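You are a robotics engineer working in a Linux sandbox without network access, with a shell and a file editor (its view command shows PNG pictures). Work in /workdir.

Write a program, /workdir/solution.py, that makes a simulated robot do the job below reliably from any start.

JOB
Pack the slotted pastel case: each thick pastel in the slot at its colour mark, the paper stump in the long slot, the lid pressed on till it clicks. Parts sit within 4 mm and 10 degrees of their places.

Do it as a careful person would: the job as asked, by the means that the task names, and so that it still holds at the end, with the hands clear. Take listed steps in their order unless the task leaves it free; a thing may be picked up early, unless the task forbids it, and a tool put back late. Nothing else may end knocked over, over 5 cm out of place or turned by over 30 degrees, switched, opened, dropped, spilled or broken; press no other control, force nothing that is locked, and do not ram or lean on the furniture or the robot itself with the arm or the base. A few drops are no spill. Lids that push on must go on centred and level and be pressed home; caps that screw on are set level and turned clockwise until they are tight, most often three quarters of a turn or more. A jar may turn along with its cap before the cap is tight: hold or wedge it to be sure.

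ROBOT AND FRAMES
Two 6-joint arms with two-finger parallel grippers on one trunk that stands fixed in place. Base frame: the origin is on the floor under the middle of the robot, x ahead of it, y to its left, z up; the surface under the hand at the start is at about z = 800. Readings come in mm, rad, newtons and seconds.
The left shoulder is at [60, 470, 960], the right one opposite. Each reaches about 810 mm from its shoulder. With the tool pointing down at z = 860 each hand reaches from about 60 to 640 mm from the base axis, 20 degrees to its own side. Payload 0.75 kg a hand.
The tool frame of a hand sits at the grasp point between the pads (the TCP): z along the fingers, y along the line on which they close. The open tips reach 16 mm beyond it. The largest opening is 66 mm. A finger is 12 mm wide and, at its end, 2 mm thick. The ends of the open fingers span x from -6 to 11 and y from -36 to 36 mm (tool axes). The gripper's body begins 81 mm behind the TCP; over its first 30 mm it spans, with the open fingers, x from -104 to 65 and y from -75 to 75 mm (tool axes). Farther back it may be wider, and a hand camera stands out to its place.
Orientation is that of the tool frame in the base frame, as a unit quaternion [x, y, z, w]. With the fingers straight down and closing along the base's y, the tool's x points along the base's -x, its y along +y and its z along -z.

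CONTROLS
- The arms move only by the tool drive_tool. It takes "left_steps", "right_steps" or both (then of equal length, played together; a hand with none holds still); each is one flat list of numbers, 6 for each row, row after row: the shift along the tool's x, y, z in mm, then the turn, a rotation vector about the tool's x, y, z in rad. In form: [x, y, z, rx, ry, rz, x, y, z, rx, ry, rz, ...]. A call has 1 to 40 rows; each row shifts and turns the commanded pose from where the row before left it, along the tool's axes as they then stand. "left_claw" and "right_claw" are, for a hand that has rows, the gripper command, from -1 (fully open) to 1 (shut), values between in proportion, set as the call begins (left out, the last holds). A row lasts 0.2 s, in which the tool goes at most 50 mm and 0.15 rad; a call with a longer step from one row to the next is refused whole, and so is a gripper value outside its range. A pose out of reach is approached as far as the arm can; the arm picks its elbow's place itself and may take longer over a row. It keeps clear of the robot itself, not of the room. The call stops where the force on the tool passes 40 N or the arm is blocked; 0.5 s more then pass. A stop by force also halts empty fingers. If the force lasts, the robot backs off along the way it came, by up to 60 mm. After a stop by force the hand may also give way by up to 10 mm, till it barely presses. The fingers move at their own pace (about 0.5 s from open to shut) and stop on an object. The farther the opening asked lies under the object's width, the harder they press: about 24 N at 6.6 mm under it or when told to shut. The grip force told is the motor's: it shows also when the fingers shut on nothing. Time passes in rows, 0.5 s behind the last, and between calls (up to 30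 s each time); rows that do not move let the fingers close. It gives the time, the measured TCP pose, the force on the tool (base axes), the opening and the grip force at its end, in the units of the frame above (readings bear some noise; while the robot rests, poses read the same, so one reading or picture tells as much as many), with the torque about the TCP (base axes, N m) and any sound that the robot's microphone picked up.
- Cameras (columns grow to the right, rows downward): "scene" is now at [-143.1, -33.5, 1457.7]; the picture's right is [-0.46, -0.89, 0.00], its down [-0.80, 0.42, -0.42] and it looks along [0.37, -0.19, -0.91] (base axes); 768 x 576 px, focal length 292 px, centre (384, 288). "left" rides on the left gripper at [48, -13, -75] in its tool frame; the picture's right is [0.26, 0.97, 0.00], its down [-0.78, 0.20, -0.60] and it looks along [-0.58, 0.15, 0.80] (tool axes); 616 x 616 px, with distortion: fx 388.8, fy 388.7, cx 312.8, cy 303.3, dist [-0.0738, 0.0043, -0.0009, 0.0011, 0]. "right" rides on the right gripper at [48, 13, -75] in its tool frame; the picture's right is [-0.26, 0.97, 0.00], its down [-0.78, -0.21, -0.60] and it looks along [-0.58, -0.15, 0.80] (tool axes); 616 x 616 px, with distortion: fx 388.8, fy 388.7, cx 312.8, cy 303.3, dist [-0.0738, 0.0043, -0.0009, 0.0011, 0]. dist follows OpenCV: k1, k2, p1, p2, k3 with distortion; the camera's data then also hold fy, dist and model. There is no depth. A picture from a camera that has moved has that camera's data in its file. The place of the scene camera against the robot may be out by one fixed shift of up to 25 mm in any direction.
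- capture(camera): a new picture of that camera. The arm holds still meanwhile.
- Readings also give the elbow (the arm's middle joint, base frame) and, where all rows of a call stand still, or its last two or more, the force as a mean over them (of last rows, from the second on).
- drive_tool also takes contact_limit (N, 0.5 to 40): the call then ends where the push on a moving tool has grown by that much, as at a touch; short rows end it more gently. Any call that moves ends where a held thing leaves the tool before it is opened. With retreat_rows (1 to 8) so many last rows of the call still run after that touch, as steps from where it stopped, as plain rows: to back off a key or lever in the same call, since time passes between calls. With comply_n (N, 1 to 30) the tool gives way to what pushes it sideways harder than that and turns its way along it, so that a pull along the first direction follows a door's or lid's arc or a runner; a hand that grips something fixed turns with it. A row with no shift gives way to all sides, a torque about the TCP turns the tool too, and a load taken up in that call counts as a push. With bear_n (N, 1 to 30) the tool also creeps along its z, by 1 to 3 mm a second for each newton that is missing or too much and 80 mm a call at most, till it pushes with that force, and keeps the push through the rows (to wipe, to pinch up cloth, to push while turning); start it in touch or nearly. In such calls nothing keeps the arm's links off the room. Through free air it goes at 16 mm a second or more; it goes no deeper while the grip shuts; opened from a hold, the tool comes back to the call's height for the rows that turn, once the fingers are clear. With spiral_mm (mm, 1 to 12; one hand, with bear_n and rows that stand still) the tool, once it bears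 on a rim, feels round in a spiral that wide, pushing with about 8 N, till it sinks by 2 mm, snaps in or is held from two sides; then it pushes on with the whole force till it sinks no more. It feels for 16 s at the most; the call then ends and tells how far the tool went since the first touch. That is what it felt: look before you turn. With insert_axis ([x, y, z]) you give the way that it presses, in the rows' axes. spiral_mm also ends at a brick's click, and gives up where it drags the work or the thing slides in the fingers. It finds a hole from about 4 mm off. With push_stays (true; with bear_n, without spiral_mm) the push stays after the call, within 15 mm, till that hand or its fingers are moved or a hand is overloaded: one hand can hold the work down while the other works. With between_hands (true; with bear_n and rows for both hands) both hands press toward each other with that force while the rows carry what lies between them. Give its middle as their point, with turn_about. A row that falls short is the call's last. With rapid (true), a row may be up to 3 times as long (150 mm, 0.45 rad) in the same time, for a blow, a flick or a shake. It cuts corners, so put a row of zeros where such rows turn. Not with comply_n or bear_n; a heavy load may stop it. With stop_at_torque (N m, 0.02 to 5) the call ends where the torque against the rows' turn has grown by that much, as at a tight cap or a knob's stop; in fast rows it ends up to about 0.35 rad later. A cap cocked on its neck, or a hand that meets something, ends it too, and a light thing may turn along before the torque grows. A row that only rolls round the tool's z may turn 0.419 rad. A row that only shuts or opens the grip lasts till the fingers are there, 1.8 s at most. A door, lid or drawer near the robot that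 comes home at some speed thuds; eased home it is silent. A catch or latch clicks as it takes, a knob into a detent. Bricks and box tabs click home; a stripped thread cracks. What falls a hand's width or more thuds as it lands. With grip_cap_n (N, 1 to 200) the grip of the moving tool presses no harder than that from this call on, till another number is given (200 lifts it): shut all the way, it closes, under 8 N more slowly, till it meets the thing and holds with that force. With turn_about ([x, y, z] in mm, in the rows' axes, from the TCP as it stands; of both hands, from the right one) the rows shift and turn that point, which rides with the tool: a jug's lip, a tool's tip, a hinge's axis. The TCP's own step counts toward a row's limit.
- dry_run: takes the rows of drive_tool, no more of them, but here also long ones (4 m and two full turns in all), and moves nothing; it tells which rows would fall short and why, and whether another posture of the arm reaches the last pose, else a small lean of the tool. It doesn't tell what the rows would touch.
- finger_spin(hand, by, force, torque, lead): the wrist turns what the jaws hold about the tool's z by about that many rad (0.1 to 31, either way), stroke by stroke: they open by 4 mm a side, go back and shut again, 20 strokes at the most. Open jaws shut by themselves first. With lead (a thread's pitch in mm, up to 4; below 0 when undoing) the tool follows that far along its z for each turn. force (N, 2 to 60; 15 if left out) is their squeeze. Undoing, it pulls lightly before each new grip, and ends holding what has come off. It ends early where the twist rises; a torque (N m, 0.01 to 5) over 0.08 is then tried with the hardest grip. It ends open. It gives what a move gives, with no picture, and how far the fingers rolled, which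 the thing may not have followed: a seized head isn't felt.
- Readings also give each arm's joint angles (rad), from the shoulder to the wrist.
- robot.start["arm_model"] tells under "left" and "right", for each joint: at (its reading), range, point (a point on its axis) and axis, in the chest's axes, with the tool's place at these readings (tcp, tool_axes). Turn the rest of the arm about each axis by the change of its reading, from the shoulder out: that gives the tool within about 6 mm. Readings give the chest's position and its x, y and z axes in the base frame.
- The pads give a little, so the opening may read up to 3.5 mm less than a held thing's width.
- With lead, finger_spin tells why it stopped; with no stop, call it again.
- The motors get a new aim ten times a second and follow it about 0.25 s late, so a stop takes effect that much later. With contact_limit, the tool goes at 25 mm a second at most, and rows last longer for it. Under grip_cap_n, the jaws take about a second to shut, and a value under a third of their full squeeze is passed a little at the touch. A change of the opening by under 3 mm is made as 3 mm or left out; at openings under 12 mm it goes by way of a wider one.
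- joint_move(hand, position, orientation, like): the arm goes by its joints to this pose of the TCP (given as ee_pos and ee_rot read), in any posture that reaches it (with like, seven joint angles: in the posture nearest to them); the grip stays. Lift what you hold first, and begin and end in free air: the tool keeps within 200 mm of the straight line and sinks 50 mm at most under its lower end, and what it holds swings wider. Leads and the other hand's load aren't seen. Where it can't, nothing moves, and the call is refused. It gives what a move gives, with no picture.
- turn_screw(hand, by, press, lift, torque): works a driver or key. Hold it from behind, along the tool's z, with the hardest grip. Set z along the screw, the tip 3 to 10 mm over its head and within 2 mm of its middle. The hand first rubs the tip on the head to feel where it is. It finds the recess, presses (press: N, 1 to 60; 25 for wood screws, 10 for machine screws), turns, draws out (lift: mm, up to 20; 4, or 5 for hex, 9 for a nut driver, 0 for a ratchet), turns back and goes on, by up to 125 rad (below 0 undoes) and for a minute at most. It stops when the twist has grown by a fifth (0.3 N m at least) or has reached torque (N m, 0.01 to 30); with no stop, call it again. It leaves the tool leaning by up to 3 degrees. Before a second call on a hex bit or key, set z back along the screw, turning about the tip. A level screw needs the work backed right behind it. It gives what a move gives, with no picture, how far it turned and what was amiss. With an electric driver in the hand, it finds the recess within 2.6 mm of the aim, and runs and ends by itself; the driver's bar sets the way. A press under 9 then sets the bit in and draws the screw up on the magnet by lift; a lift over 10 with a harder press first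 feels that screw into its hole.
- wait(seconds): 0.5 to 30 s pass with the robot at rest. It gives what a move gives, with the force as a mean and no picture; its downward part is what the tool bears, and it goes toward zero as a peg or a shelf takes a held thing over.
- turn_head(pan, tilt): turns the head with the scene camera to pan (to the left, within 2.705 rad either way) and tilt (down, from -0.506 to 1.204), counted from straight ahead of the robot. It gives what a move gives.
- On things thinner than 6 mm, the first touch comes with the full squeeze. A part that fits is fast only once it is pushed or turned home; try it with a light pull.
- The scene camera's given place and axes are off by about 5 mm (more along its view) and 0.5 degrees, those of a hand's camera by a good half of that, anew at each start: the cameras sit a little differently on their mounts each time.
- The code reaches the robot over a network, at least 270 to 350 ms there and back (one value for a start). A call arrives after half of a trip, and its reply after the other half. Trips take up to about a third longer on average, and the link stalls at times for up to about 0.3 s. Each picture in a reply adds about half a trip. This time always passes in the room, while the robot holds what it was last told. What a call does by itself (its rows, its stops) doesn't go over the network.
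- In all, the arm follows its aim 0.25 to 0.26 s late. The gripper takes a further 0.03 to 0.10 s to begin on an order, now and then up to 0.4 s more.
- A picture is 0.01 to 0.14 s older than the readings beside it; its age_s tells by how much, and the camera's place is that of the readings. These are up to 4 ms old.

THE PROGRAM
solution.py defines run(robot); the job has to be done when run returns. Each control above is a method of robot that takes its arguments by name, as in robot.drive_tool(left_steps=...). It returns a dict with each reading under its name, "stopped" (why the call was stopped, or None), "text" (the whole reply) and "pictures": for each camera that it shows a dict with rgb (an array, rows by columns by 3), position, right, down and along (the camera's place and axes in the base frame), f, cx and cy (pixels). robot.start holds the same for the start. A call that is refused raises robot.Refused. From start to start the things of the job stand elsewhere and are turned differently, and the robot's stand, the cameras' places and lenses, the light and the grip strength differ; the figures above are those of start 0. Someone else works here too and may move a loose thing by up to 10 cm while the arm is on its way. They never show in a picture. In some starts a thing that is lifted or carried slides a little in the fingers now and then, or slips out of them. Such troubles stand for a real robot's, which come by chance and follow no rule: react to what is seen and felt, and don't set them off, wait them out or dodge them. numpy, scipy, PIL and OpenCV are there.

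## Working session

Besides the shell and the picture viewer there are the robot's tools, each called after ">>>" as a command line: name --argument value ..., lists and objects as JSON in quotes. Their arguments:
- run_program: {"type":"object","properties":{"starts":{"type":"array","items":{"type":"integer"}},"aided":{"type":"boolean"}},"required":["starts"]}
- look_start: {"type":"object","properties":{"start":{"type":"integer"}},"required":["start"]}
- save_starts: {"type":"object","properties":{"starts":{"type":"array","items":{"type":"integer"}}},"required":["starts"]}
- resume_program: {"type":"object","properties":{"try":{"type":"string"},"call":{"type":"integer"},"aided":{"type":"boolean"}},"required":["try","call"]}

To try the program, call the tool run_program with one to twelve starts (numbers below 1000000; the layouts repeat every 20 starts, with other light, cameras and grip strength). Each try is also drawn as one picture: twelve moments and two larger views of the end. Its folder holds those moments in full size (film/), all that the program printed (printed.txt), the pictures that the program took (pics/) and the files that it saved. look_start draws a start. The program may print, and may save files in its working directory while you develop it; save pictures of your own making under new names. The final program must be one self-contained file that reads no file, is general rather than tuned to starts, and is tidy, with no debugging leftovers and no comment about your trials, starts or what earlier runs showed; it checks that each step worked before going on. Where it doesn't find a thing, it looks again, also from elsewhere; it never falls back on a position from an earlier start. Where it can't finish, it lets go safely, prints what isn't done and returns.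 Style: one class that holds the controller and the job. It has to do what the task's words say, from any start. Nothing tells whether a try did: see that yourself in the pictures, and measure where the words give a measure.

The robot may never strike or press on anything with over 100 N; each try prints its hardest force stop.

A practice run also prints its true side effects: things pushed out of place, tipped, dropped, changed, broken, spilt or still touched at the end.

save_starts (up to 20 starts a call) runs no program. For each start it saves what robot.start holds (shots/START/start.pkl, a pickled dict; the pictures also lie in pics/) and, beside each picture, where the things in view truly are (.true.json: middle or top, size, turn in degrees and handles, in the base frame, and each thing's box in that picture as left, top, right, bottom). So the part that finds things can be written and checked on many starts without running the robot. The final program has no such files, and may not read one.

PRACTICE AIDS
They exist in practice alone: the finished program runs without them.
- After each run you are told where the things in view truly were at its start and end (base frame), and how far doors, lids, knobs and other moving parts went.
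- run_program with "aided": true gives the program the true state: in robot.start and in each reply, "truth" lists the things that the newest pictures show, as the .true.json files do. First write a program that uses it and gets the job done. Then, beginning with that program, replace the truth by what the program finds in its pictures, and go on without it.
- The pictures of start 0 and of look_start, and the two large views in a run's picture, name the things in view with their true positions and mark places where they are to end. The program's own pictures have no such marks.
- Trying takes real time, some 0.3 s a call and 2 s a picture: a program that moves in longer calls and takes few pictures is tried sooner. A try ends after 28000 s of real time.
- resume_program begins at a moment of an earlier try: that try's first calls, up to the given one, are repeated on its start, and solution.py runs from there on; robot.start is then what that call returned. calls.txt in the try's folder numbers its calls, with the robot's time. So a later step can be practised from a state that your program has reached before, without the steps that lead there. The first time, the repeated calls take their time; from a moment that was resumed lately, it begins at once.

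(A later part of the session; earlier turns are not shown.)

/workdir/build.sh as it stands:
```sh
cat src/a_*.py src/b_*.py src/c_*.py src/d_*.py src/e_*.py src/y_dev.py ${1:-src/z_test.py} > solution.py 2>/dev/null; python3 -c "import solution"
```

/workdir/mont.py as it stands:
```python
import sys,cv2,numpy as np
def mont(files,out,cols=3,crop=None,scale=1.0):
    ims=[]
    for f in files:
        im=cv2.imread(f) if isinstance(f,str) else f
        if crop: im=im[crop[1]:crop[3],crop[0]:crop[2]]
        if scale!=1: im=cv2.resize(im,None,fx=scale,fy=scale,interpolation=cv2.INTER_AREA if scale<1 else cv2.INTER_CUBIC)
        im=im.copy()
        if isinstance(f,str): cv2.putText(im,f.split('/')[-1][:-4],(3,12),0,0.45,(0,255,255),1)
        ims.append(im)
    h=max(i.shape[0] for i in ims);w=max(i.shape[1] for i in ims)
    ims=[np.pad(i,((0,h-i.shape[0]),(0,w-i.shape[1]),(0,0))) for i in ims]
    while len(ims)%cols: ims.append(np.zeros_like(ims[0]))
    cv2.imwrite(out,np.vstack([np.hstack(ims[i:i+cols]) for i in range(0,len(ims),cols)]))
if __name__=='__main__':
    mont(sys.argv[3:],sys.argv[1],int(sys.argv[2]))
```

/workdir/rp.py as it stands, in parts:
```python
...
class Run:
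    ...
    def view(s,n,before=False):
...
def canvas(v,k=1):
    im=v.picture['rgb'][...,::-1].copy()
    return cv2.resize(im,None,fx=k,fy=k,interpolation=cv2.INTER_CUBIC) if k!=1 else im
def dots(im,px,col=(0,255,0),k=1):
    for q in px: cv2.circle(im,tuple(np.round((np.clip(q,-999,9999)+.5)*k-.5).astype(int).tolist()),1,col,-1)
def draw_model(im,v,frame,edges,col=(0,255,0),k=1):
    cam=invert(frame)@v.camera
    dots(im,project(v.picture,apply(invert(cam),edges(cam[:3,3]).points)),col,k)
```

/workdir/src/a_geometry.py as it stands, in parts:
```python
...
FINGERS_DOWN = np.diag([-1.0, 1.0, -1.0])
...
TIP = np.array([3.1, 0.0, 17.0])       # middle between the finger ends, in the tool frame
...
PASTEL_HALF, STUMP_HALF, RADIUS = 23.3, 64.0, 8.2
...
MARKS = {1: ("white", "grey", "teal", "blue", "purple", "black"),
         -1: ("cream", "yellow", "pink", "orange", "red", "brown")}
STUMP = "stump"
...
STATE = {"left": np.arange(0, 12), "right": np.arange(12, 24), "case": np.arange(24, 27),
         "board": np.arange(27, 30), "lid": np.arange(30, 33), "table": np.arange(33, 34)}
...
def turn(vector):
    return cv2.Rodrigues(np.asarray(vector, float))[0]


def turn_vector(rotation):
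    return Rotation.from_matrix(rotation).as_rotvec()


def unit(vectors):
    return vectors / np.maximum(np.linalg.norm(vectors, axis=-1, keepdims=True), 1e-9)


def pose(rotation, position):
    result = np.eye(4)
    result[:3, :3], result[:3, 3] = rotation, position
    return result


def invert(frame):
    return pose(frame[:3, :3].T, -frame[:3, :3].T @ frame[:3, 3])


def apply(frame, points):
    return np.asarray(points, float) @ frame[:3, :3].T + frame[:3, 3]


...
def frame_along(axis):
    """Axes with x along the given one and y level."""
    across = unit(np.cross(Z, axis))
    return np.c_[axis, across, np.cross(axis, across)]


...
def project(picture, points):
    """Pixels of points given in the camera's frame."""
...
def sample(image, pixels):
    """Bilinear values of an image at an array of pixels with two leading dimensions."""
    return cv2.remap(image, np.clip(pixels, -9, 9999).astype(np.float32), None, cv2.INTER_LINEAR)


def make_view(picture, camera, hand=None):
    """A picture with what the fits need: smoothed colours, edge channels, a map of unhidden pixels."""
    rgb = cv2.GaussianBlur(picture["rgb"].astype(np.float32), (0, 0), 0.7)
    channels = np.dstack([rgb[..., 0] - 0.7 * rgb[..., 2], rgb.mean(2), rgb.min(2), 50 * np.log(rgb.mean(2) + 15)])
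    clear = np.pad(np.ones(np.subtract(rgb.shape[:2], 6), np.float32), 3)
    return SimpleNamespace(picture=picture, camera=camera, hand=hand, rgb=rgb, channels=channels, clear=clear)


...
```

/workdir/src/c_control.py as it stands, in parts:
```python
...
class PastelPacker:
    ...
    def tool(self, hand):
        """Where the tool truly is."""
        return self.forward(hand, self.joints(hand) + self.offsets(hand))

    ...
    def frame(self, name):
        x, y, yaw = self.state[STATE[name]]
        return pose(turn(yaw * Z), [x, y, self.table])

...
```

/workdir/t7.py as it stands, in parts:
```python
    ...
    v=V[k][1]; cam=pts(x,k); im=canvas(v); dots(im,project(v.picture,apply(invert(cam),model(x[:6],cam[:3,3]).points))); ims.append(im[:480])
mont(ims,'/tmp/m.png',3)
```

>>> run_program --starts '[42,45,50,55,56,57]' --aided true

```text
start 42: the program ran to its end; ended at 689 s after 381 calls; force stops 7, the hardest at 56 N; side effects: value cream on the floor; picture: runs/009_start42/film.png
truly, at the start (base frame, mm): slotted pastel case middle [338.0, -163.0, 810.0], turned -87.0 degrees; thick cream pastel middle [314.0, 96.0, 814.0], turned 6.0 degrees; thick yellow pastel middle [369.0, 260.0, 814.0], turned 7.0 degrees; thick pink pastel middle [445.0, 60.0, 811.0], turned -41.0 degrees; thick orange pastel middle [296.0, 252.0, 814.0], turned 7.0 degrees; thick red pastel middle [300.0, 213.0, 814.0], turned 7.0 degrees; thick brown pastel middle [309.0, 135.0, 814.0], turned 7.0 degrees; thick white pastel middle [378.0, 182.0, 814.0], turned 7.0 degrees; thick grey pastel middle [374.0, 221.0, 814.0], turned 7.0 degrees; thick teal pastel middle [304.0, 174.0, 814.0], turned 7.0 degrees; thick blue pastel middle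 [318.0, 58.0, 814.0], turned 7.0 degrees; thick purple pastel middle [383.0, 144.0, 814.0], turned 7.0 degrees; thick black pastel middle [346.0, 11.0, 808.0], turned 172.0 degrees; thick paper stump middle [328.0, 296.0, 814.0], turned 7.0 degrees; pastel case lid middle [338.0, -458.0, 821.0], turned -92.0 degrees; ribbed sorting board middle [341.0, 178.0, 805.0], turned -83.0 degrees
truly, at the end (base frame, mm): slotted pastel case middle [280.0, -149.0, 820.0], turned -98.0 degrees; thick yellow pastel middle [235.0, 10.0, 808.0], turned 32.0 degrees; thick pink pastel middle [406.0, 35.0, 808.0], turned -62.0 degrees; thick orange pastel middle [300.0, 267.0, 814.0], turned 5.0 degrees; thick red pastel middle [438.0, 32.0, 815.0], turned 15.0 degrees; thick brown pastel middle [310.0, 154.0, 814.0], turned 6.0 degrees; thick teal pastel middle [374.0, 10.0, 808.0], turned -20.0 degrees; thick blue pastel middle [315.0, 73.0, 814.0], turned 6.0 degrees; thick black pastel middle [336.0, 41.0, 808.0], turned -174.0 degrees; thick paper stump middle [332.0, 314.0, 814.0], turned 5.0 degrees; pastel case lid middle [338.0, -458.0, 821.0], turned -92.0 degrees; ribbed sorting board middle [342.0, 195.0, 805.0], turned -85.0 degrees; graphite stick middle [521.0, -141.0, 803.0], turned 122.0 degrees; oak moulding sample middle [530.0, -95.0, 805.0], turned 108.0 degrees; walnut moulding sample middle [576.0, -99.0, 805.0], turned 108.0 degrees; pencil middle [590.0, 45.0, 804.0], turned 3.0 degrees
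 far': '36 N', 'stops so far': '8, the hardest at 56 N'}
   !! 649.5 None {'hardest press of base, trunk or arm so far': '36 N', 'stops so far': '8, the hardest at 56 N'}
   !! 651.7 None {'hardest press of base, trunk or arm so far': '36 N', 'stops so far': '8, the hardest at 56 N'}
   !! 653.4 None {'hardest press of base, trunk or arm so far': '36 N', 'stops so far': '8, the hardest at 56 N'}
   !! 655.7 None {'hardest press of base, trunk or arm so far': '36 N', 'stops so far': '8, the hardest at 56 N'}
   !! 658.4 None {'hardest press of base, trunk or arm so far': '36 N', 'stops so far': '8, the hardest at 56 N'}
   !! 660.9 None {'hardest press of base, trunk or arm so far': '36 N', 'stops so far': '8, the hardest at 56 N'}
   !! 662.2 stopped in row 3 (left hand): the force on the tool passed its limit at 54 N (the readings are from after the stop); the commanded pose is now the measured one {'hardest press of base, trunk or arm so far': '36 N', 'stops so far': '9, the hardest at 56 N', 'stopped in row 3 (left hand)': 'the force on the tool passed its limit at 54 N (the readings are from after the stop); the commanded pose is now the measured one'}
   !! 664.7 None {'hardest press of base, trunk or arm so far': '36 N', 'stops so far': '9, the hardest at 56 N'}
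the left hand missed the stump rod 72 0.0 28.4
   !! 666.3 None {'hardest press of base, trunk or arm so far': '36 N', 'stops so far': '9, the hardest at 56 N'}
   !! 668.4 None {'hardest press of base, trunk or arm so far': '36 N', 'stops so far': '9, the hardest at 56 N'}
   !! 670.6 None {'hardest press of base, trunk or arm so far': '36 N', 'stops so far': '9, the hardest at 56 N'}
   !! 671.9 None {'hardest press of base, trunk or arm so far': '36 N', 'stops so far': '9, the hardest at 56 N'}
   !! 674.0 None {'hardest press of base, trunk or arm so far': '36 N', 'stops so far': '9, the hardest at 56 N'}
   !! 675.7 None {'hardest press of base, trunk or arm so far': '36 N', 'stops so far': '9, the hardest at 56 N'}
   !! 677.8 None {'hardest press of base, trunk or arm so far': '36 N', 'stops so far': '9, the hardest at 56 N'}
   !! 681.5 None {'hardest press of base, trunk or arm so far': '36 N', 'stops so far': '9, the hardest at 56 N'}
   !! 685.0 None {'hardest press of base, trunk or arm so far': '36 N', 'stops so far': '9, the hardest at 56 N'}
   !! 688.2 None {'hardest press of base, trunk or arm so far': '36 N', 'stops so far': '9, the hardest at 56 N'}
cpu 24 pics 76 nofit 31

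start 45: the program ran to its end; ended at 833 s after 472 calls; force stops 3, the hardest at 49 N; side effects: none; picture: runs/009_start45/film.png
truly, at the start (base frame, mm): slotted pastel case middle [356.0, -194.0, 810.0], turned -95.0 degrees; thick cream pastel middle [317.0, 57.0, 814.0], turned 0.0 degrees; thick yellow pastel middle [390.0, 213.0, 814.0], turned 0.0 degrees; thick pink pastel middle [390.0, 57.0, 814.0], turned 0.0 degrees; thick orange pastel middle [316.0, 213.0, 814.0], turned 0.0 degrees; thick red pastel middle [316.0, 174.0, 814.0], turned 0.0 degrees; thick brown pastel middle [316.0, 96.0, 814.0], turned 0.0 degrees; thick white pastel middle [449.0, 143.0, 808.0], turned 82.0 degrees; thick grey pastel middle [390.0, 174.0, 814.0], turned 0.0 degrees; thick teal pastel middle [316.0, 135.0, 814.0], turned 0.0 degrees; thick blue pastel middle [330.0, -38.0, 808.0], turned 180.0 degrees; thick purple pastel middle [390.0, 96.0, 814.0], turned 0.0 degrees; thick black pastel middle [390.0, 18.0, 814.0], turned 0.0 degrees; thick paper stump middle [353.0, 254.0, 814.0], turned 0.0 degrees; pastel case lid middle [387.0, -520.0, 821.0], turned -96.0 degrees; ribbed sorting board middle [353.0, 135.0, 805.0], turned -90.0 degrees
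truly, at the end (base frame, mm): slotted pastel case middle [307.0, -256.0, 819.0], turned -85.0 degrees; thick cream pastel middle [316.0, 60.0, 814.0], turned 0.0 degrees; thick yellow pastel middle [268.0, -259.0, 825.0], turned 4.0 degrees; thick pink pastel middle [390.0, 60.0, 814.0], turned 0.0 degrees; thick orange pastel middle [252.0, -297.0, 835.0], turned 94.0 degrees; thick red pastel middle [316.0, 177.0, 814.0], turned 1.0 degrees; thick brown pastel middle [272.0, -329.0, 830.0], turned 4.0 degrees; thick white pastel middle [323.0, -150.0, 823.0], turned 21.0 degrees; thick grey pastel middle [341.0, -178.0, 820.0], turned 6.0 degrees; thick teal pastel middle [346.0, -214.0, 823.0], turned 5.0 degrees; thick blue pastel middle [341.0, -243.0, 831.0], turned -111.0 degrees; thick purple pastel middle [357.0, -273.0, 834.0], turned 54.0 degrees; thick black pastel middle [353.0, -322.0, 830.0], turned 8.0 degrees; thick paper stump middle [322.0, -361.0, 834.0], turned 9.0 degrees; pastel case lid middle [387.0, -531.0, 821.0], turned -94.0 degrees; ribbed sorting board middle [353.0, 138.0, 805.0], turned -90.0 degrees
white [-0.2  3.4  0.1]
  afresh case left pic 33 [ -1.  -16.   -0.3] 95 112 0.55
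grey [17.5  0.2  7. ]
teal [14.5  1.7  7. ]
  afresh case right pic 47 [ 0.4 10.7  1.2] 104 116 0.81
black [-1.3  2.7  0.2]
the right hand missed the cream rod 61 30.3 0.0
the left hand missed the pink rod 69 26.2 22.4
orange [-0.2  8.2 38. ]
the left hand missed the red rod 77 26.2 23.5
  afresh case right pic 83 [-48.  -50.2   9. ] 93 127 0.52
brown [-3.6  0.4 14. ]
   !! 813.7 stopped in row 3 (right hand): the force on the tool passed its limit at 40 N (the readings are from after the stop); the commanded pose is now the measured one {'stops so far': '1, the hardest at 40 N', 'stopped in row 3 (right hand)': 'the force on the tool passed its limit at 40 N (the readings are from after the stop); the commanded pose is now the measured one'}
   !! 815.2 stopped in row 4 (right hand): the force on the tool passed its limit at 49 N (the readings are from after the stop); the commanded pose is now the measured one {'stops so far': '2, the hardest at 49 N', 'stopped in row 4 (right hand)': 'the force on the tool passed its limit at 49 N (the readings are from after the stop); the commanded pose is now the measured one'}
   !! 816.6 stopped in row 3 (right hand): the force on the tool passed its limit at 48 N (the readings are from after the stop); the commanded pose is now the measured one {'stops so far': '3, the hardest at 49 N', 'stopped in row 3 (right hand)': 'the force on the tool passed its limit at 48 N (the readings are from after the stop); the commanded pose is now the measured one'}
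   !! 818.1 None {'stops so far': '3, the hardest at 49 N'}
   !! 820.2 None {'stops so far': '3, the hardest at 49 N'}
stump [-2.1  5.8 17. ]
   !! 823.2 None {'stops so far': '3, the hardest at 49 N'}
   !! 826.3 None {'stops so far': '3, the hardest at 49 N'}
   !! 829.7 None {'stops so far': '3, the hardest at 49 N'}
   !! 832.7 None {'stops so far': '3, the hardest at 49 N'}
cpu 29 pics 96 nofit 36

start 50: the program ran to its end; ended at 887 s after 525 calls; force stops 0; side effects: none; picture: runs/009_start50/film.png
truly, at the start (base frame, mm): slotted pastel case middle [435.0, -138.0, 810.0], turned -97.0 degrees; thick cream pastel middle [342.0, 110.0, 814.0], turned -2.0 degrees; thick yellow pastel middle [421.0, 263.0, 814.0], turned -2.0 degrees; thick pink pastel middle [416.0, 108.0, 814.0], turned -2.0 degrees; thick orange pastel middle [348.0, 266.0, 814.0], turned -2.0 degrees; thick red pastel middle [346.0, 227.0, 814.0], turned -2.0 degrees; thick brown pastel middle [343.0, 149.0, 814.0], turned -2.0 degrees; thick white pastel middle [498.0, 111.0, 808.0], turned 85.0 degrees; thick grey pastel middle [420.0, 225.0, 814.0], turned -2.0 degrees; thick teal pastel middle [344.0, 188.0, 814.0], turned -2.0 degrees; thick blue pastel middle [340.0, 71.0, 814.0], turned -2.0 degrees; thick purple pastel middle [417.0, 146.0, 814.0], turned -2.0 degrees; thick black pastel middle [414.0, 69.0, 814.0], turned -2.0 degrees; thick paper stump middle [386.0, 306.0, 814.0], turned -2.0 degrees; pastel case lid middle [402.0, -463.0, 821.0], turned -87.0 degrees; ribbed sorting board middle [381.0, 187.0, 805.0], turned -92.0 degrees
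truly, at the end (base frame, mm): slotted pastel case middle [434.0, -140.0, 810.0], turned -97.0 degrees; thick cream pastel middle [408.0, -29.0, 817.0], turned -8.0 degrees; thick yellow pastel middle [402.0, -61.0, 817.0], turned -7.0 degrees; thick pink pastel middle [398.0, -98.0, 817.0], turned -9.0 degrees; thick orange pastel middle [393.0, -135.0, 817.0], turned -2.0 degrees; thick red pastel middle [393.0, -170.0, 817.0], turned -7.0 degrees; thick brown pastel middle [387.0, -207.0, 818.0], turned -6.0 degrees; thick white pastel middle [487.0, -36.0, 817.0], turned -9.0 degrees; thick grey pastel middle [482.0, -72.0, 817.0], turned -6.0 degrees; thick teal pastel middle [480.0, -109.0, 817.0], turned -3.0 degrees; thick blue pastel middle [341.0, 72.0, 814.0], turned -2.0 degrees; thick purple pastel middle [468.0, -183.0, 817.0], turned -7.0 degrees; thick black pastel middle [467.0, -216.0, 817.0], turned -8.0 degrees; thick paper stump middle [422.0, -246.0, 817.0], turned -7.0 degrees; pastel case lid middle [402.0, -463.0, 821.0], turned -87.0 degrees; oak moulding sample middle [580.0, -95.0, 805.0], turned 108.0 degrees
the left hand missed the blue rod 45 0.0 23.1
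purple [ 2.8 -2.2  0. ]
yellow [-2.6 -0.2  1. ]
red [-1.   3.3  0. ]
cpu 19 pics 109 nofit 5

start 55: the program ran to its end; ended at 835 s after 505 calls; force stops 0; side effects: none; picture: runs/009_start55/film.png
truly, at the start (base frame, mm): slotted pastel case middle [368.0, -94.0, 810.0], turned 104.0 degrees; thick cream pastel middle [350.0, 155.0, 814.0], turned 6.0 degrees; thick yellow pastel middle [409.0, 317.0, 814.0], turned 6.0 degrees; thick pink pastel middle [424.0, 162.0, 814.0], turned 6.0 degrees; thick orange pastel middle [335.0, 310.0, 814.0], turned 6.0 degrees; thick red pastel middle [339.0, 271.0, 814.0], turned 6.0 degrees; thick brown pastel middle [346.0, 194.0, 814.0], turned 6.0 degrees; thick white pastel middle [416.0, 240.0, 814.0], turned 6.0 degrees; thick grey pastel middle [412.0, 278.0, 814.0], turned 6.0 degrees; thick teal pastel middle [271.0, 243.0, 808.0], turned -80.0 degrees; thick blue pastel middle [354.0, 116.0, 814.0], turned 6.0 degrees; thick purple pastel middle [420.0, 201.0, 814.0], turned 6.0 degrees; thick black pastel middle [427.0, 123.0, 814.0], turned 6.0 degrees; thick paper stump middle [368.0, 354.0, 814.0], turned 6.0 degrees; pastel case lid middle [334.0, -410.0, 821.0], turned 97.0 degrees; ribbed sorting board middle [379.0, 236.0, 805.0], turned -84.0 degrees
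truly, at the end (base frame, mm): slotted pastel case middle [368.0, -93.0, 810.0], turned 104.0 degrees; thick cream pastel middle [433.0, -188.0, 817.0], turned 13.0 degrees; thick yellow pastel middle [427.0, -155.0, 817.0], turned 14.0 degrees; thick pink pastel middle [418.0, -117.0, 817.0], turned 13.0 degrees; thick orange pastel middle [403.0, -84.0, 817.0], turned 13.0 degrees; thick red pastel middle [398.0, -50.0, 817.0], turned 14.0 degrees; thick brown pastel middle [391.0, -12.0, 817.0], turned 14.0 degrees; thick white pastel middle [354.0, -206.0, 817.0], turned 17.0 degrees; thick grey pastel middle [347.0, -173.0, 817.0], turned 12.0 degrees; thick teal pastel middle [335.0, -136.0, 817.0], turned 14.0 degrees; thick blue pastel middle [332.0, -100.0, 817.0], turned 17.0 degrees; thick purple pastel middle [321.0, -70.0, 817.0], turned 14.0 degrees; thick black pastel middle [312.0, -33.0, 817.0], turned 14.0 degrees; thick paper stump middle [342.0, 14.0, 817.0], turned 14.0 degrees; pastel case lid middle [334.0, -410.0, 821.0], turned 97.0 degrees; ribbed sorting board middle [379.0, 233.0, 805.0], turned -85.0 degrees
  afresh board left pic 38 [ 1.4 -6.6 -0.1] 54 61 0.59
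moved teal 7
moved blue 6
blue [ 1.7 -3.7 -0. ]
moved purple 6
moved yellow 4
pink [ 0.7 -2.6  0. ]
orange [0.1 3.1 0. ]
  afresh case left pic 94 [-0.2  0.9  0. ] 92 93 0.92
moved brown 5
cpu 20 pics 106 nofit 11

start 56: the program ran to its end; ended at 921 s after 536 calls; force stops 0; side effects: none; picture: runs/009_start56/film.png
truly, at the start (base frame, mm): slotted pastel case middle [534.0, -44.0, 810.0], turned -83.0 degrees; thick cream pastel middle [470.0, 204.0, 814.0], turned 2.0 degrees; thick yellow pastel middle [600.0, 314.0, 808.0], turned 90.0 degrees; thick pink pastel middle [544.0, 207.0, 814.0], turned 2.0 degrees; thick orange pastel middle [466.0, 360.0, 814.0], turned 2.0 degrees; thick red pastel middle [467.0, 321.0, 814.0], turned 2.0 degrees; thick brown pastel middle [469.0, 243.0, 814.0], turned 2.0 degrees; thick white pastel middle [541.0, 285.0, 814.0], turned 2.0 degrees; thick grey pastel middle [541.0, 324.0, 814.0], turned 2.0 degrees; thick teal pastel middle [468.0, 282.0, 814.0], turned 2.0 degrees; thick blue pastel middle [471.0, 165.0, 814.0], turned 2.0 degrees; thick purple pastel middle [543.0, 245.0, 814.0], turned 2.0 degrees; thick black pastel middle [545.0, 168.0, 814.0], turned 2.0 degrees; thick paper stump middle [501.0, 402.0, 814.0], turned 2.0 degrees; pastel case lid middle [547.0, -356.0, 821.0], turned -92.0 degrees; ribbed sorting board middle [505.0, 283.0, 805.0], turned -88.0 degrees
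truly, at the end (base frame, mm): slotted pastel case middle [533.0, -44.0, 810.0], turned -84.0 degrees; thick cream pastel middle [481.0, 58.0, 817.0], turned 5.0 degrees; thick yellow pastel middle [484.0, 24.0, 817.0], turned -174.0 degrees; thick pink pastel middle [487.0, -10.0, 817.0], turned 7.0 degrees; thick orange pastel middle [493.0, -47.0, 817.0], turned 8.0 degrees; thick red pastel middle [499.0, -86.0, 818.0], turned 7.0 degrees; thick brown pastel middle [503.0, -118.0, 818.0], turned 8.0 degrees; thick white pastel middle [562.0, 67.0, 817.0], turned 6.0 degrees; thick grey pastel middle [566.0, 31.0, 817.0], turned 7.0 degrees; thick teal pastel middle [570.0, -5.0, 817.0], turned 7.0 degrees; thick blue pastel middle [575.0, -40.0, 817.0], turned 7.0 degrees; thick black pastel middle [583.0, -110.0, 817.0], turned 6.0 degrees; thick paper stump middle [546.0, -149.0, 817.0], turned 6.0 degrees; pastel case lid middle [547.0, -356.0, 821.0], turned -92.0 degrees; graphite stick middle [671.0, -41.0, 803.0], turned 122.0 degrees; oak moulding sample middle [680.0, 5.0, 805.0], turned 108.0 degrees
purple [ 3.  -0.5  0. ]
pink [-2.6 -1.9  0. ]
  afresh case right pic 87 [ 0.7 -1.4 -0.1] 60 68 0.58
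brown [-0.6  2.7  1. ]
cpu 27 pics 106 nofit 17

start 57: the program ran to its end; ended at 814 s after 490 calls; force stops 0; side effects: none; picture: runs/009_start57/film.png
truly, at the start (base frame, mm): slotted pastel case middle [372.0, -154.0, 810.0], turned -98.0 degrees; thick cream pastel middle [303.0, 83.0, 814.0], turned -5.0 degrees; thick yellow pastel middle [391.0, 231.0, 814.0], turned -5.0 degrees; thick pink pastel middle [376.0, 76.0, 814.0], turned -5.0 degrees; thick orange pastel middle [317.0, 238.0, 814.0], turned -5.0 degrees; thick red pastel middle [313.0, 199.0, 814.0], turned -5.0 degrees; thick brown pastel middle [306.0, 122.0, 814.0], turned -5.0 degrees; thick white pastel middle [383.0, 154.0, 814.0], turned -5.0 degrees; thick grey pastel middle [387.0, 193.0, 814.0], turned -5.0 degrees; thick teal pastel middle [309.0, 161.0, 814.0], turned -5.0 degrees; thick blue pastel middle [299.0, 44.0, 814.0], turned -5.0 degrees; thick purple pastel middle [380.0, 115.0, 814.0], turned -5.0 degrees; thick black pastel middle [419.0, 28.0, 812.0], turned -30.0 degrees; thick paper stump middle [357.0, 276.0, 814.0], turned -5.0 degrees; pastel case lid middle [389.0, -460.0, 821.0], turned -93.0 degrees; ribbed sorting board middle [346.0, 157.0, 805.0], turned -95.0 degrees
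truly, at the end (base frame, mm): slotted pastel case middle [368.0, -157.0, 810.0], turned -99.0 degrees; thick cream pastel middle [345.0, -45.0, 817.0], turned -9.0 degrees; thick yellow pastel middle [339.0, -81.0, 817.0], turned -9.0 degrees; thick pink pastel middle [334.0, -115.0, 817.0], turned -8.0 degrees; thick orange pastel middle [329.0, -150.0, 817.0], turned -9.0 degrees; thick red pastel middle [322.0, -186.0, 817.0], turned -9.0 degrees; thick brown pastel middle [317.0, -222.0, 818.0], turned -8.0 degrees; thick white pastel middle [424.0, -57.0, 817.0], turned -6.0 degrees; thick grey pastel middle [419.0, -91.0, 817.0], turned -9.0 degrees; thick teal pastel middle [413.0, -128.0, 817.0], turned -11.0 degrees; thick blue pastel middle [407.0, -161.0, 817.0], turned -9.0 degrees; thick purple pastel middle [405.0, -199.0, 817.0], turned -6.0 degrees; thick black pastel middle [385.0, -229.0, 821.0], turned -16.0 degrees; thick paper stump middle [352.0, -262.0, 817.0], turned -9.0 degrees; pastel case lid middle [389.0, -460.0, 821.0], turned -93.0 degrees; oak moulding sample middle [530.0, -95.0, 805.0], turned 108.0 degrees
black [ -3.4 -13.2   4. ]
  afresh case left pic 65 [-3.7 -3.1 -1.3] 37 41 1.0
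orange [3.1 1.3 1. ]
cpu 22 pics 109 nofit 10
```

```bash
cd /workdir; grep -v "None {" runs/009_start42/printed.txt | cut -c1-170 | head -20; grep "None {" runs/009_start42/printed.txt | head -2 | cut -c1-200
cat > t8.py <<'E'
from rp import *
import sys
np.set_printoptions(precision=1,suppress=True,linewidth=200)
r=Run(sys.argv[1]); last={}
for e in r.log:
    out=[]
    for k,t in e['truth'].items():
        if not ('slotted' in k or 'lid' in k or 'board' in k): continue
        c=np.r_[t['centre'],t['yaw']]
        if k in last and abs(c-last[k]).max()>1.5: out.append((k.split()[-1],c-last[k]))
        if k not in last or abs(c-last[k]).max()>1.5: last[k]=c
    if out: print(e['n'],e['hand'],e['tag'],round(e['clock']),out)
E
python3 t8.py 009_start42 | head -8; python3 t8.py 009_start45 | head; python3 t8.py 009_start57;  python3 t8.py 009_start55
```

```text
teal [ 0.2 -4.  33. ]
   !! 257.9 stopped in row 3 (right hand): the force on the tool passed its limit at 46 N (the readings are from after the stop); the commanded pose is now the measured o
the right hand missed the blue rod 42 30.2 0.0
  afresh case left pic 45 [-12.6  -7.5  -3.7] 51 70 0.76
purple [73.   0.4 23. ]
moved black 23
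   !! 358.1 stopped in row 2 (right hand): the force on the tool passed its limit at 56 N (the readings are from after the stop); the commanded pose is now the measured o
the right hand missed the black rod 51 30.2 26.3
   !! 405.5 stopped in row 4 (left hand): the arm was blocked (hand on something outside); the commanded pose is now the measured one {'stops so far': '3, the hardest at 
cream [-51.2  94.2  -9. ]
   !! 424.9 stopped in row 4 (left hand): the force on the tool passed its limit at 49 N (the readings are from after the stop); the commanded pose is now the measured on
   !! 450.6 stopped in row 3 (left hand): the force on the tool passed its limit at 45 N (the readings are from after the stop); the commanded pose is now the measured on
yellow [-45.5 117.1  -9. ]
   !! 472.8 stopped in row 4 (left hand): the force on the tool passed its limit at 40 N (the readings are from after the stop); the commanded pose is now the measured on
the right hand missed the pink rod 64 16.2 27.7
the left hand missed the orange rod 65 25.9 28.1
   !! 597.4 stopped in row 9 (right hand): the arm was blocked (hand on something outside); the commanded pose is now the measured one {'hardest press of base, trunk or a
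the right hand missed the red rod 70 16.2 28.1
   !! 639.3 stopped in row 3 (left hand): the force on the tool passed its limit at 48 N (the readings are from after the stop); the commanded pose is now the measured on
the left hand missed the brown rod 71 0.0 28.4
   !! 260.4 None {'stops so far': '1, the hardest at 46 N'}
   !! 261.7 None {'stops so far': '1, the hardest at 46 N'}
41 right ('seat', 'teal') 244 [('case', array([ 1., -2., 19., -1.]))]
42 right ('aim', 'blue') 248 [('case', array([-15.,  76., -11.,   5.]))]
43 left ('aim', 'purple') 277 [('case', array([-3., -2.,  0., -7.])), ('board', array([1., 3., 0., 0.]))]
49 right ('seat', 'purple') 344 [('case', array([-12., -25.,  19.,   5.]))]
50 right ('aim', 'black') 349 [('case', array([-12., 241.,   0.,  -8.]))]
51 right ('aim', 'black') 352 [('case', array([-18., -27.,  -4.,   6.]))]
52 left ('aim', 'cream') 378 [('case', array([ -34., -323.,  115.,    3.]))]
53 left ('grip', 'cream') 397 [('case', array([-2.,  0.,  1.,  0.]))]
37 right ('seat', 'grey') 215 [('case', array([-1., -2.,  0., -1.]))]
46 right ('grip', 'blue') 308 [('case', array([ 0., -3.,  0.,  1.]))]
70 left ('aim', 'orange') 574 [('board', array([0., 3., 0., 0.]))]
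76 right ('seat', 'orange') 643 [('case', array([-4., -3., 25.,  0.]))]
77 left ('aim', 'red') 649 [('case', array([-43., -48., -25.,   9.])), ('lid', array([  0., -11.,   0.,   2.]))]
85 right ('seat', 'brown') 753 [('case', array([-3., -6.,  9.,  0.]))]
92 right ('seat', 'stump') 820 [('case', array([2., 0., 0., 1.]))]
62 right ('seat', 'black') 418 [('case', array([-4., -3.,  0., -1.]))]
70 left ('seat', 'yellow') 485 [('case', array([0., 2., 0., 0.]))]
98 right ('seat', 'brown') 738 [('case', array([-1., -2.,  0.,  0.]))]
48 left ('grip', 'blue') 289 [('board', array([ 0., -2.,  0.,  0.]))]
56 left ('grip', 'purple') 368 [('board', array([ 1., -3.,  0.,  0.]))]
96 left ('grip', 'brown') 756 [('board', array([-1.,  2.,  0., -1.]))]
```

View /workdir/runs/009_start42/film.png

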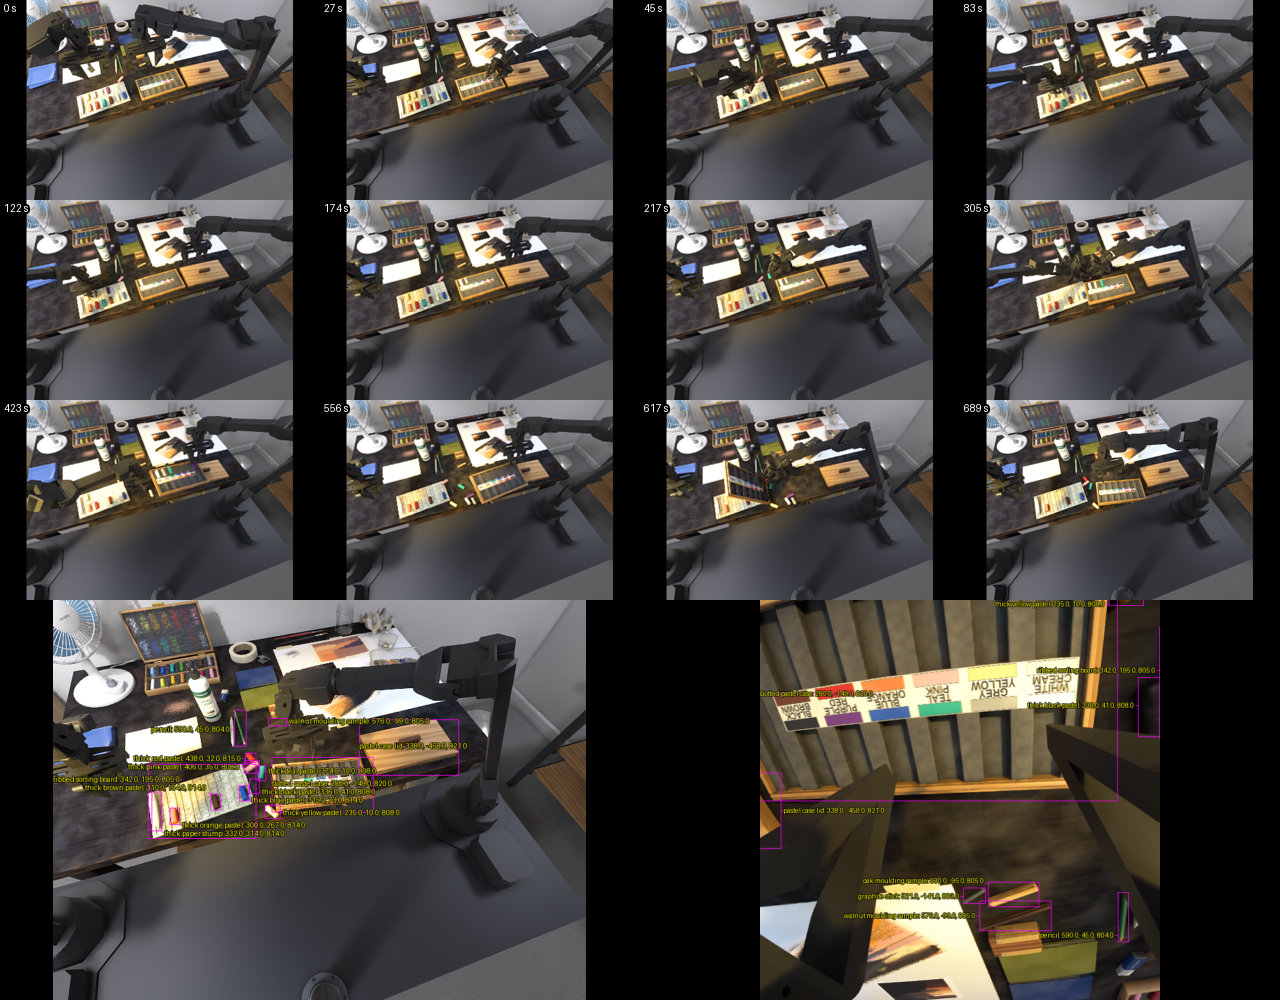

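```bash
cd /workdir && cat > t9.py <<'E'
from rp import *
import sys
np.set_printoptions(precision=1,suppress=True,linewidth=200)
ims=[]
for a in sys.argv[1:]:
  name,ns=a.split(':'); r=Run(name)
  for n in map(int,ns.split(',')):
    v=r.view(n); p=r.p; im=canvas(v); e=r.e[n]
    draw_model(im,v,p.frame('case'),case_edges); draw_model(im,v,p.frame('board'),board_edges,(0,0,255))
    rod=[x for x in e['rods'] if e['tag'] and len(e['tag'])>1 and x['name']==e['tag'][1]]
    if rod:
        x=rod[0]; dots(im,project(v.picture,apply(invert(v.camera),x['centre']+np.linspace(-1,1,9)[:,None]*x['half']*x['axis'])),(255,255,0))
    cv2.putText(im,f"{n} {e['tag']} {e['fits']} w{e['opening']}",(3,14),0,.55,(0,255,255)); ims.append(im[:480])
    print(n,e['joints'].round(2).tolist(),apply(v.tool,TIP),np.degrees(turn_vector(v.tool[:3,:3]@FINGERS_DOWN)),p.state[33])
mont(ims,'/tmp/m.png',4,scale=0.8)
E
python3 t9.py 009_start42:38,39,40,41 009_start45:73,74,75,76
```

```text
38 [0.6, 0.55, 1.64, 1.33, 0.8, -0.31] [425.3 -32.5 882.6] [54.8  0.3 -0. ] 798.5178417547279
39 [0.63, 0.61, 1.58, 1.36, 0.77, -0.32] [427.9 -13.1 868.7] [55.1 -0.  -0.1] 798.5178417547279
40 [0.78, 0.55, 1.46, 0.05, 1.15, 0.74] [ 390.7 -126.6  835.9] [0.1 0.3 2.6] 798.505978295343
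41 [0.78, 0.55, 1.45, 0.05, 1.19, 0.75] [ 387.4 -128.8  842.4] [-0.8  1.3  2.3] 798.505978295343
73 [0.6, 0.56, 1.63, 1.33, 0.77, -0.28] [427.8 -31.7 876.7] [54.9  0.2 -0.1] 796.5925494078905
74 [0.63, 0.62, 1.58, 1.36, 0.74, -0.29] [430.5 -12.2 862.7] [55.1 -0.3 -0.5] 796.5925494078905
75 [0.78, 0.27, 1.93, 0.02, 0.92, 0.92] [ 327.3 -198.2  833.1] [ 0.2 -0.3 -5. ] 796.6416930250629
76 [0.77, 0.25, 1.92, 0.02, 0.96, 0.91] [ 326.3 -201.1  844.2] [-0.3  0.1 -5.1] 796.6416930250629
```

View /tmp/m.png

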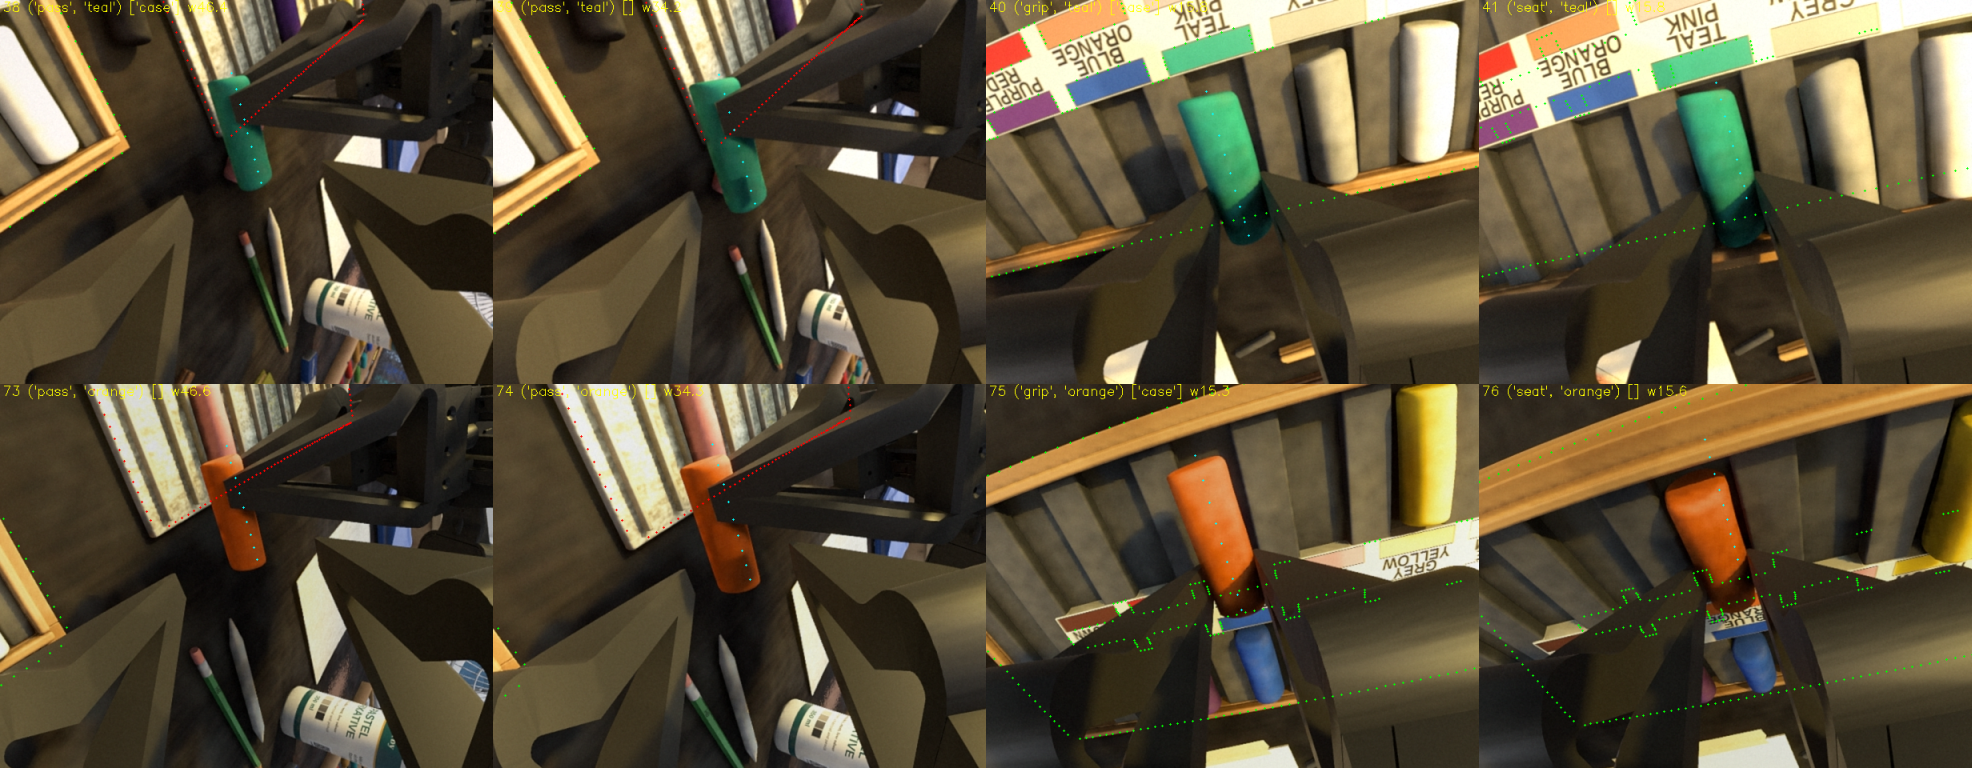

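```bash
cd /workdir && python3 - <<'E'
p='src/a_geometry.py'; s=open(p).read()
s=s.replace('''    clear = np.pad(np.ones(np.subtract(rgb.shape[:2], 6), np.float32), 3)
    return SimpleNamespace(picture=picture, camera=camera, hand=hand, rgb=rgb, channels=channels, clear=clear)''','''    clear = np.pad(np.ones(np.subtract(rgb.shape[:2], 6), np.float32), 3)
    return SimpleNamespace(picture=picture, camera=camera, hand=hand, rgb=rgb, channels=channels, clear=clear,
                           tones=tones(rgb))''')
s=s.replace('''def make_view(''','''def tones(rgb):
    """Lightness and two hues on a log scale, on which shadows change little but the lightness."""
    red, green, blue = np.moveaxis(np.log(np.asarray(rgb, np.float32) + 12), -1, 0)
    return np.stack([(red + green + blue) / 3, 1.5 * (red - green), 1.5 * (green - blue)], -1)


def make_view(''')
open(p,'w').write(s)
E
cat > src/b_rods.py <<'E'


# ---------------------------------------------------------------- rods in pictures

def rod_outline(eye, centres, axes, half):
    """Outline points and outward directions of many rods from one eye: (rod, piece, point, xyz).

    The pieces run along one side, along the other, across one end and across the other.
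    """
    axis, toward = axes[:, None, None], (eye - centres)[:, None, None]
    along = (toward * axis).sum(-1, keepdims=True)
    up, near = unit(toward - along * axis), RADIUS / np.linalg.norm(toward - along * axis, axis=-1, keepdims=True)
    side, signs = np.cross(axis, up), np.repeat([-1, 1], 4)[:, None, None]
    flank = near * up + signs * np.sqrt(np.maximum(1 - near ** 2, 0)) * side
    body = STUMP_BODY if half == STUMP_HALF else half - 2.5
    points = [np.tile(np.linspace(-body, body, 16), 2).reshape(8, 4, 1) * axis + RADIUS * flank]
    outward = [np.broadcast_to(flank, points[0].shape)]
    signs, across = np.repeat([-1, 1], 2)[:, None, None], np.tile(np.linspace(-0.75, 0.75, 8), 2).reshape(4, 4, 1)
    if half == STUMP_HALF:
        points.append(signs * (half - (half - body) * abs(across) / 0.85) * axis + RADIUS * across / 0.85 * side)
        outward.append(unit(np.sign(across) * (half - body) * side + signs * RADIUS * axis))
    else:
        rim = np.where(signs * along > half, -1, 1) * up
        points.append(signs * (half - ROUNDING) * axis + (RADIUS - ROUNDING) * (np.sqrt(1 - across ** 2) * rim + across * side))
        normal = unit(np.cross(toward - points[1], np.sqrt(1 - across ** 2) * side - across * rim))
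        outward.append(normal * np.sign((normal * signs * axis).sum(-1, keepdims=True)))
        points[1] = points[1] + ROUNDING * outward[1]
    return centres[:, None, None] + np.concatenate(points, 1), np.concatenate(outward, 1)


def outline_evidence(view, camera, centres, axes, half, gap):
    """How clear an edge each outline piece of many rods has in a view (0 to 1), and whether it shows."""
    local = invert(camera).astype(np.float32)
    points, outward = rod_outline(np.float32(0), apply(local, centres).astype(np.float32),
                                  (axes @ local[:3, :3].T).astype(np.float32), half)
    pixels = project(view.picture, np.stack([points + gap * outward, points - gap * outward], 3)).reshape(len(axes), -1, 2)
    colours = sample(view.tones, pixels).reshape(len(axes), 12, 4, 2, 3).mean(2)
    contrast = np.linalg.norm(colours[:, :, 0] - colours[:, :, 1], axis=-1)
    shown = sample(view.clear, pixels).reshape(len(axes), 12, 8).min(-1) > 0.99
    return contrast / (contrast + FAINT), shown


def fit_rod(sights, half, centre, axis, doubt, count=400):
    """The rod near a guess whose outline shows best in some views, each given with its camera's pose.

    The doubt is that along, across and above the guess, and that of its yaw and tilt.
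    """
    frame, noise = frame_along(axis), np.random.default_rng(0)
    mean, spread = np.zeros(5), np.eye(5)

    def rods(steps):
        steps = np.atleast_2d(steps) * doubt
        return centre + steps[:, :3] @ frame.T, unit(np.c_[np.ones(len(steps)), steps[:, 3:]]) @ frame.T

    for gap in (2.0, 1.7, 1.4, 1.1, 0.9, 0.8, 0.7):
        steps = noise.multivariate_normal(mean, spread, count)
        score = -PRIOR * (steps ** 2).sum(1)
        for view, camera in sights:
            evidence, shown = outline_evidence(view, camera, *rods(steps), half, gap)
            score += np.where(shown, evidence, 0.4) @ PIECES
        best = steps[np.argsort(-score)[:count // 12]]
        mean, spread = best.mean(0), 1.3 * np.cov(best.T) + 0.1 * spread
    centres, axes = rods(mean)
    evidence, shown = np.array([outline_evidence(view, camera, centres, axes, half, 0.9) for view, camera in sights])[:, :, 0].transpose(1, 0, 2)
    pieces = (evidence * shown).sum(0) / np.maximum(shown.sum(0), 1)
    return SimpleNamespace(centre=centres[0], axis=axes[0], half=half, pieces=pieces, shown=shown.sum(0), steps=mean)

STUMP_BODY, ROUNDING, FAINT, PRIOR = 42.0, 2.0, 0.15, 0.006
PIECES = np.repeat([1, 1.5], [8, 4]) / 14
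E
./build.sh src/z_aided.py; cat >> rp.py <<'E'
def truth_of(e,name):
    key={'case':'slotted','lid':'lid','stump':'thick paper','board':'board'}.get(name,'thick '+name)
    l=[t for k,t in e['truth'].items() if key in k]; return l[0] if l else None
def link(e,ref):
    b=truth_of(e,ref); x,y,yw=e['state'][STATE[ref]]; yaw=np.radians(b['yaw'])
    if np.cos(yaw-yw)<0: yaw+=np.pi
    return pose(turn(yw*Z),[x,y,e['state'][33]])@invert(pose(turn(yaw*Z),[*b['centre'][:2],800]))
def true_rod2(e,name,ref):
    M=link(e,ref); t=truth_of(e,name); a=np.radians(t['yaw'])
    return apply(M,t['centre']),M[:3,:3]@[np.cos(a),np.sin(a),0]
NAMES=MARKS[1]+MARKS[-1]+(STUMP,)
def half_of(n): return STUMP_HALF if n==STUMP else PASTEL_HALF
def draw_rod(im,v,cam,c,a,half,col=(0,255,0),k=1):
    P,_=rod_outline(cam[:3,3],c[None],a[None],half); dots(im,project(v.picture,apply(invert(cam),P.reshape(-1,3))),col,k)
np.set_printoptions(precision=1,suppress=True,linewidth=200)
E
cat > t10.py <<'E'
from rp import *
import time
for name in ('009_start50','009_start55','009_start56','009_start57'):
  r=Run(name)
  for tag,ref in(('survey','board'),('inspect','case')):
    es=[e for e in r.log if e['tag']==(tag,)]; vs=[r.view(e['n']) for e in es]; e=es[-1]; E=[]; t=time.time()
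    for n in NAMES:
        if not truth_of(e,n): continue
        c,a=true_rod2(e,n,ref); f=fit_rod([(v,v.camera) for v in vs],half_of(n),c,a,(3,3,5,.08,.08))
        E.append((f.centre-c)@frame_along(a*np.sign(a[0])))
    E=np.array(E); print(name,tag,'table',round(e['state'][33],1),'median',np.median(E,0),'std',E.std(0),'z',E[:,2],round(time.time()-t,1))
E
python3 t10.py
```

```text
009_start50 survey table 799.4 median [ 0.1  0.4 -0.4] std [0.7 0.5 1.6] z [ 0.3 -0.6 -0.3 -2.3 -0.4 -0.6  2.7  1.  -0.5 -0.1 -1.6  0.5 -4.2] 1.8
009_start50 inspect table 799.2 median [-0.  -0.2 -3.2] std [1.1 0.4 2.3] z [ 0.8 -5.7 -3.4 -0.  -3.  -4.5 -2.3 -9.  -2.7 -2.8 -3.5 -3.6 -3.2] 1.2
009_start55 survey table 797.5 median [ 0.5 -0.2 -1.8] std [1.1 1.  2.6] z [-1.2  6.8 -2.5 -4.1 -2.5 -2.8  0.1 -1.5 -1.3 -2.5 -1.8 -0.6 -3.8] 1.8
009_start55 inspect table 797.0 median [ 0.2 -0.4 -3.5] std [0.6 0.4 0.9] z [-2.4 -2.5 -2.9 -3.4 -3.3 -6.4 -3.6 -3.5 -3.9 -3.5 -3.7 -4.1 -3.2] 1.2
009_start56 survey table 795.9 median [ 0.9 -0.3 -1.2] std [1.1 0.7 1.2] z [-0.4 -1.2 -2.5 -2.2 -2.  -0.8  0.2 -0.2  0.8 -2.6 -1.5  0.  -3.4] 1.7
009_start56 inspect table 794.2 median [ 0.9 -0.4 -4.1] std [1.1 0.7 1.1] z [-1.7 -5.1 -2.8 -4.1 -3.9 -5.9 -4.6 -4.5 -3.  -3.7 -5.2 -3.7 -4.2] 1.2
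009_start57 survey table 797.0 median [-0.1 -0.3 -1. ] std [1.3 0.6 1.1] z [-1.  -2.3 -2.1 -2.6 -1.  -1.  -1.1 -0.4  0.8 -0.2 -0.6  0.6 -2.4] 1.7
009_start57 inspect table 798.1 median [ 1.1 -0.1 -3.9] std [1.2 0.5 1.8] z [-0.1 -7.1 -4.1 -4.8 -3.9 -1.9 -5.3 -7.2 -3.6 -3.  -3.2 -3.8 -4.1] 1.2
```

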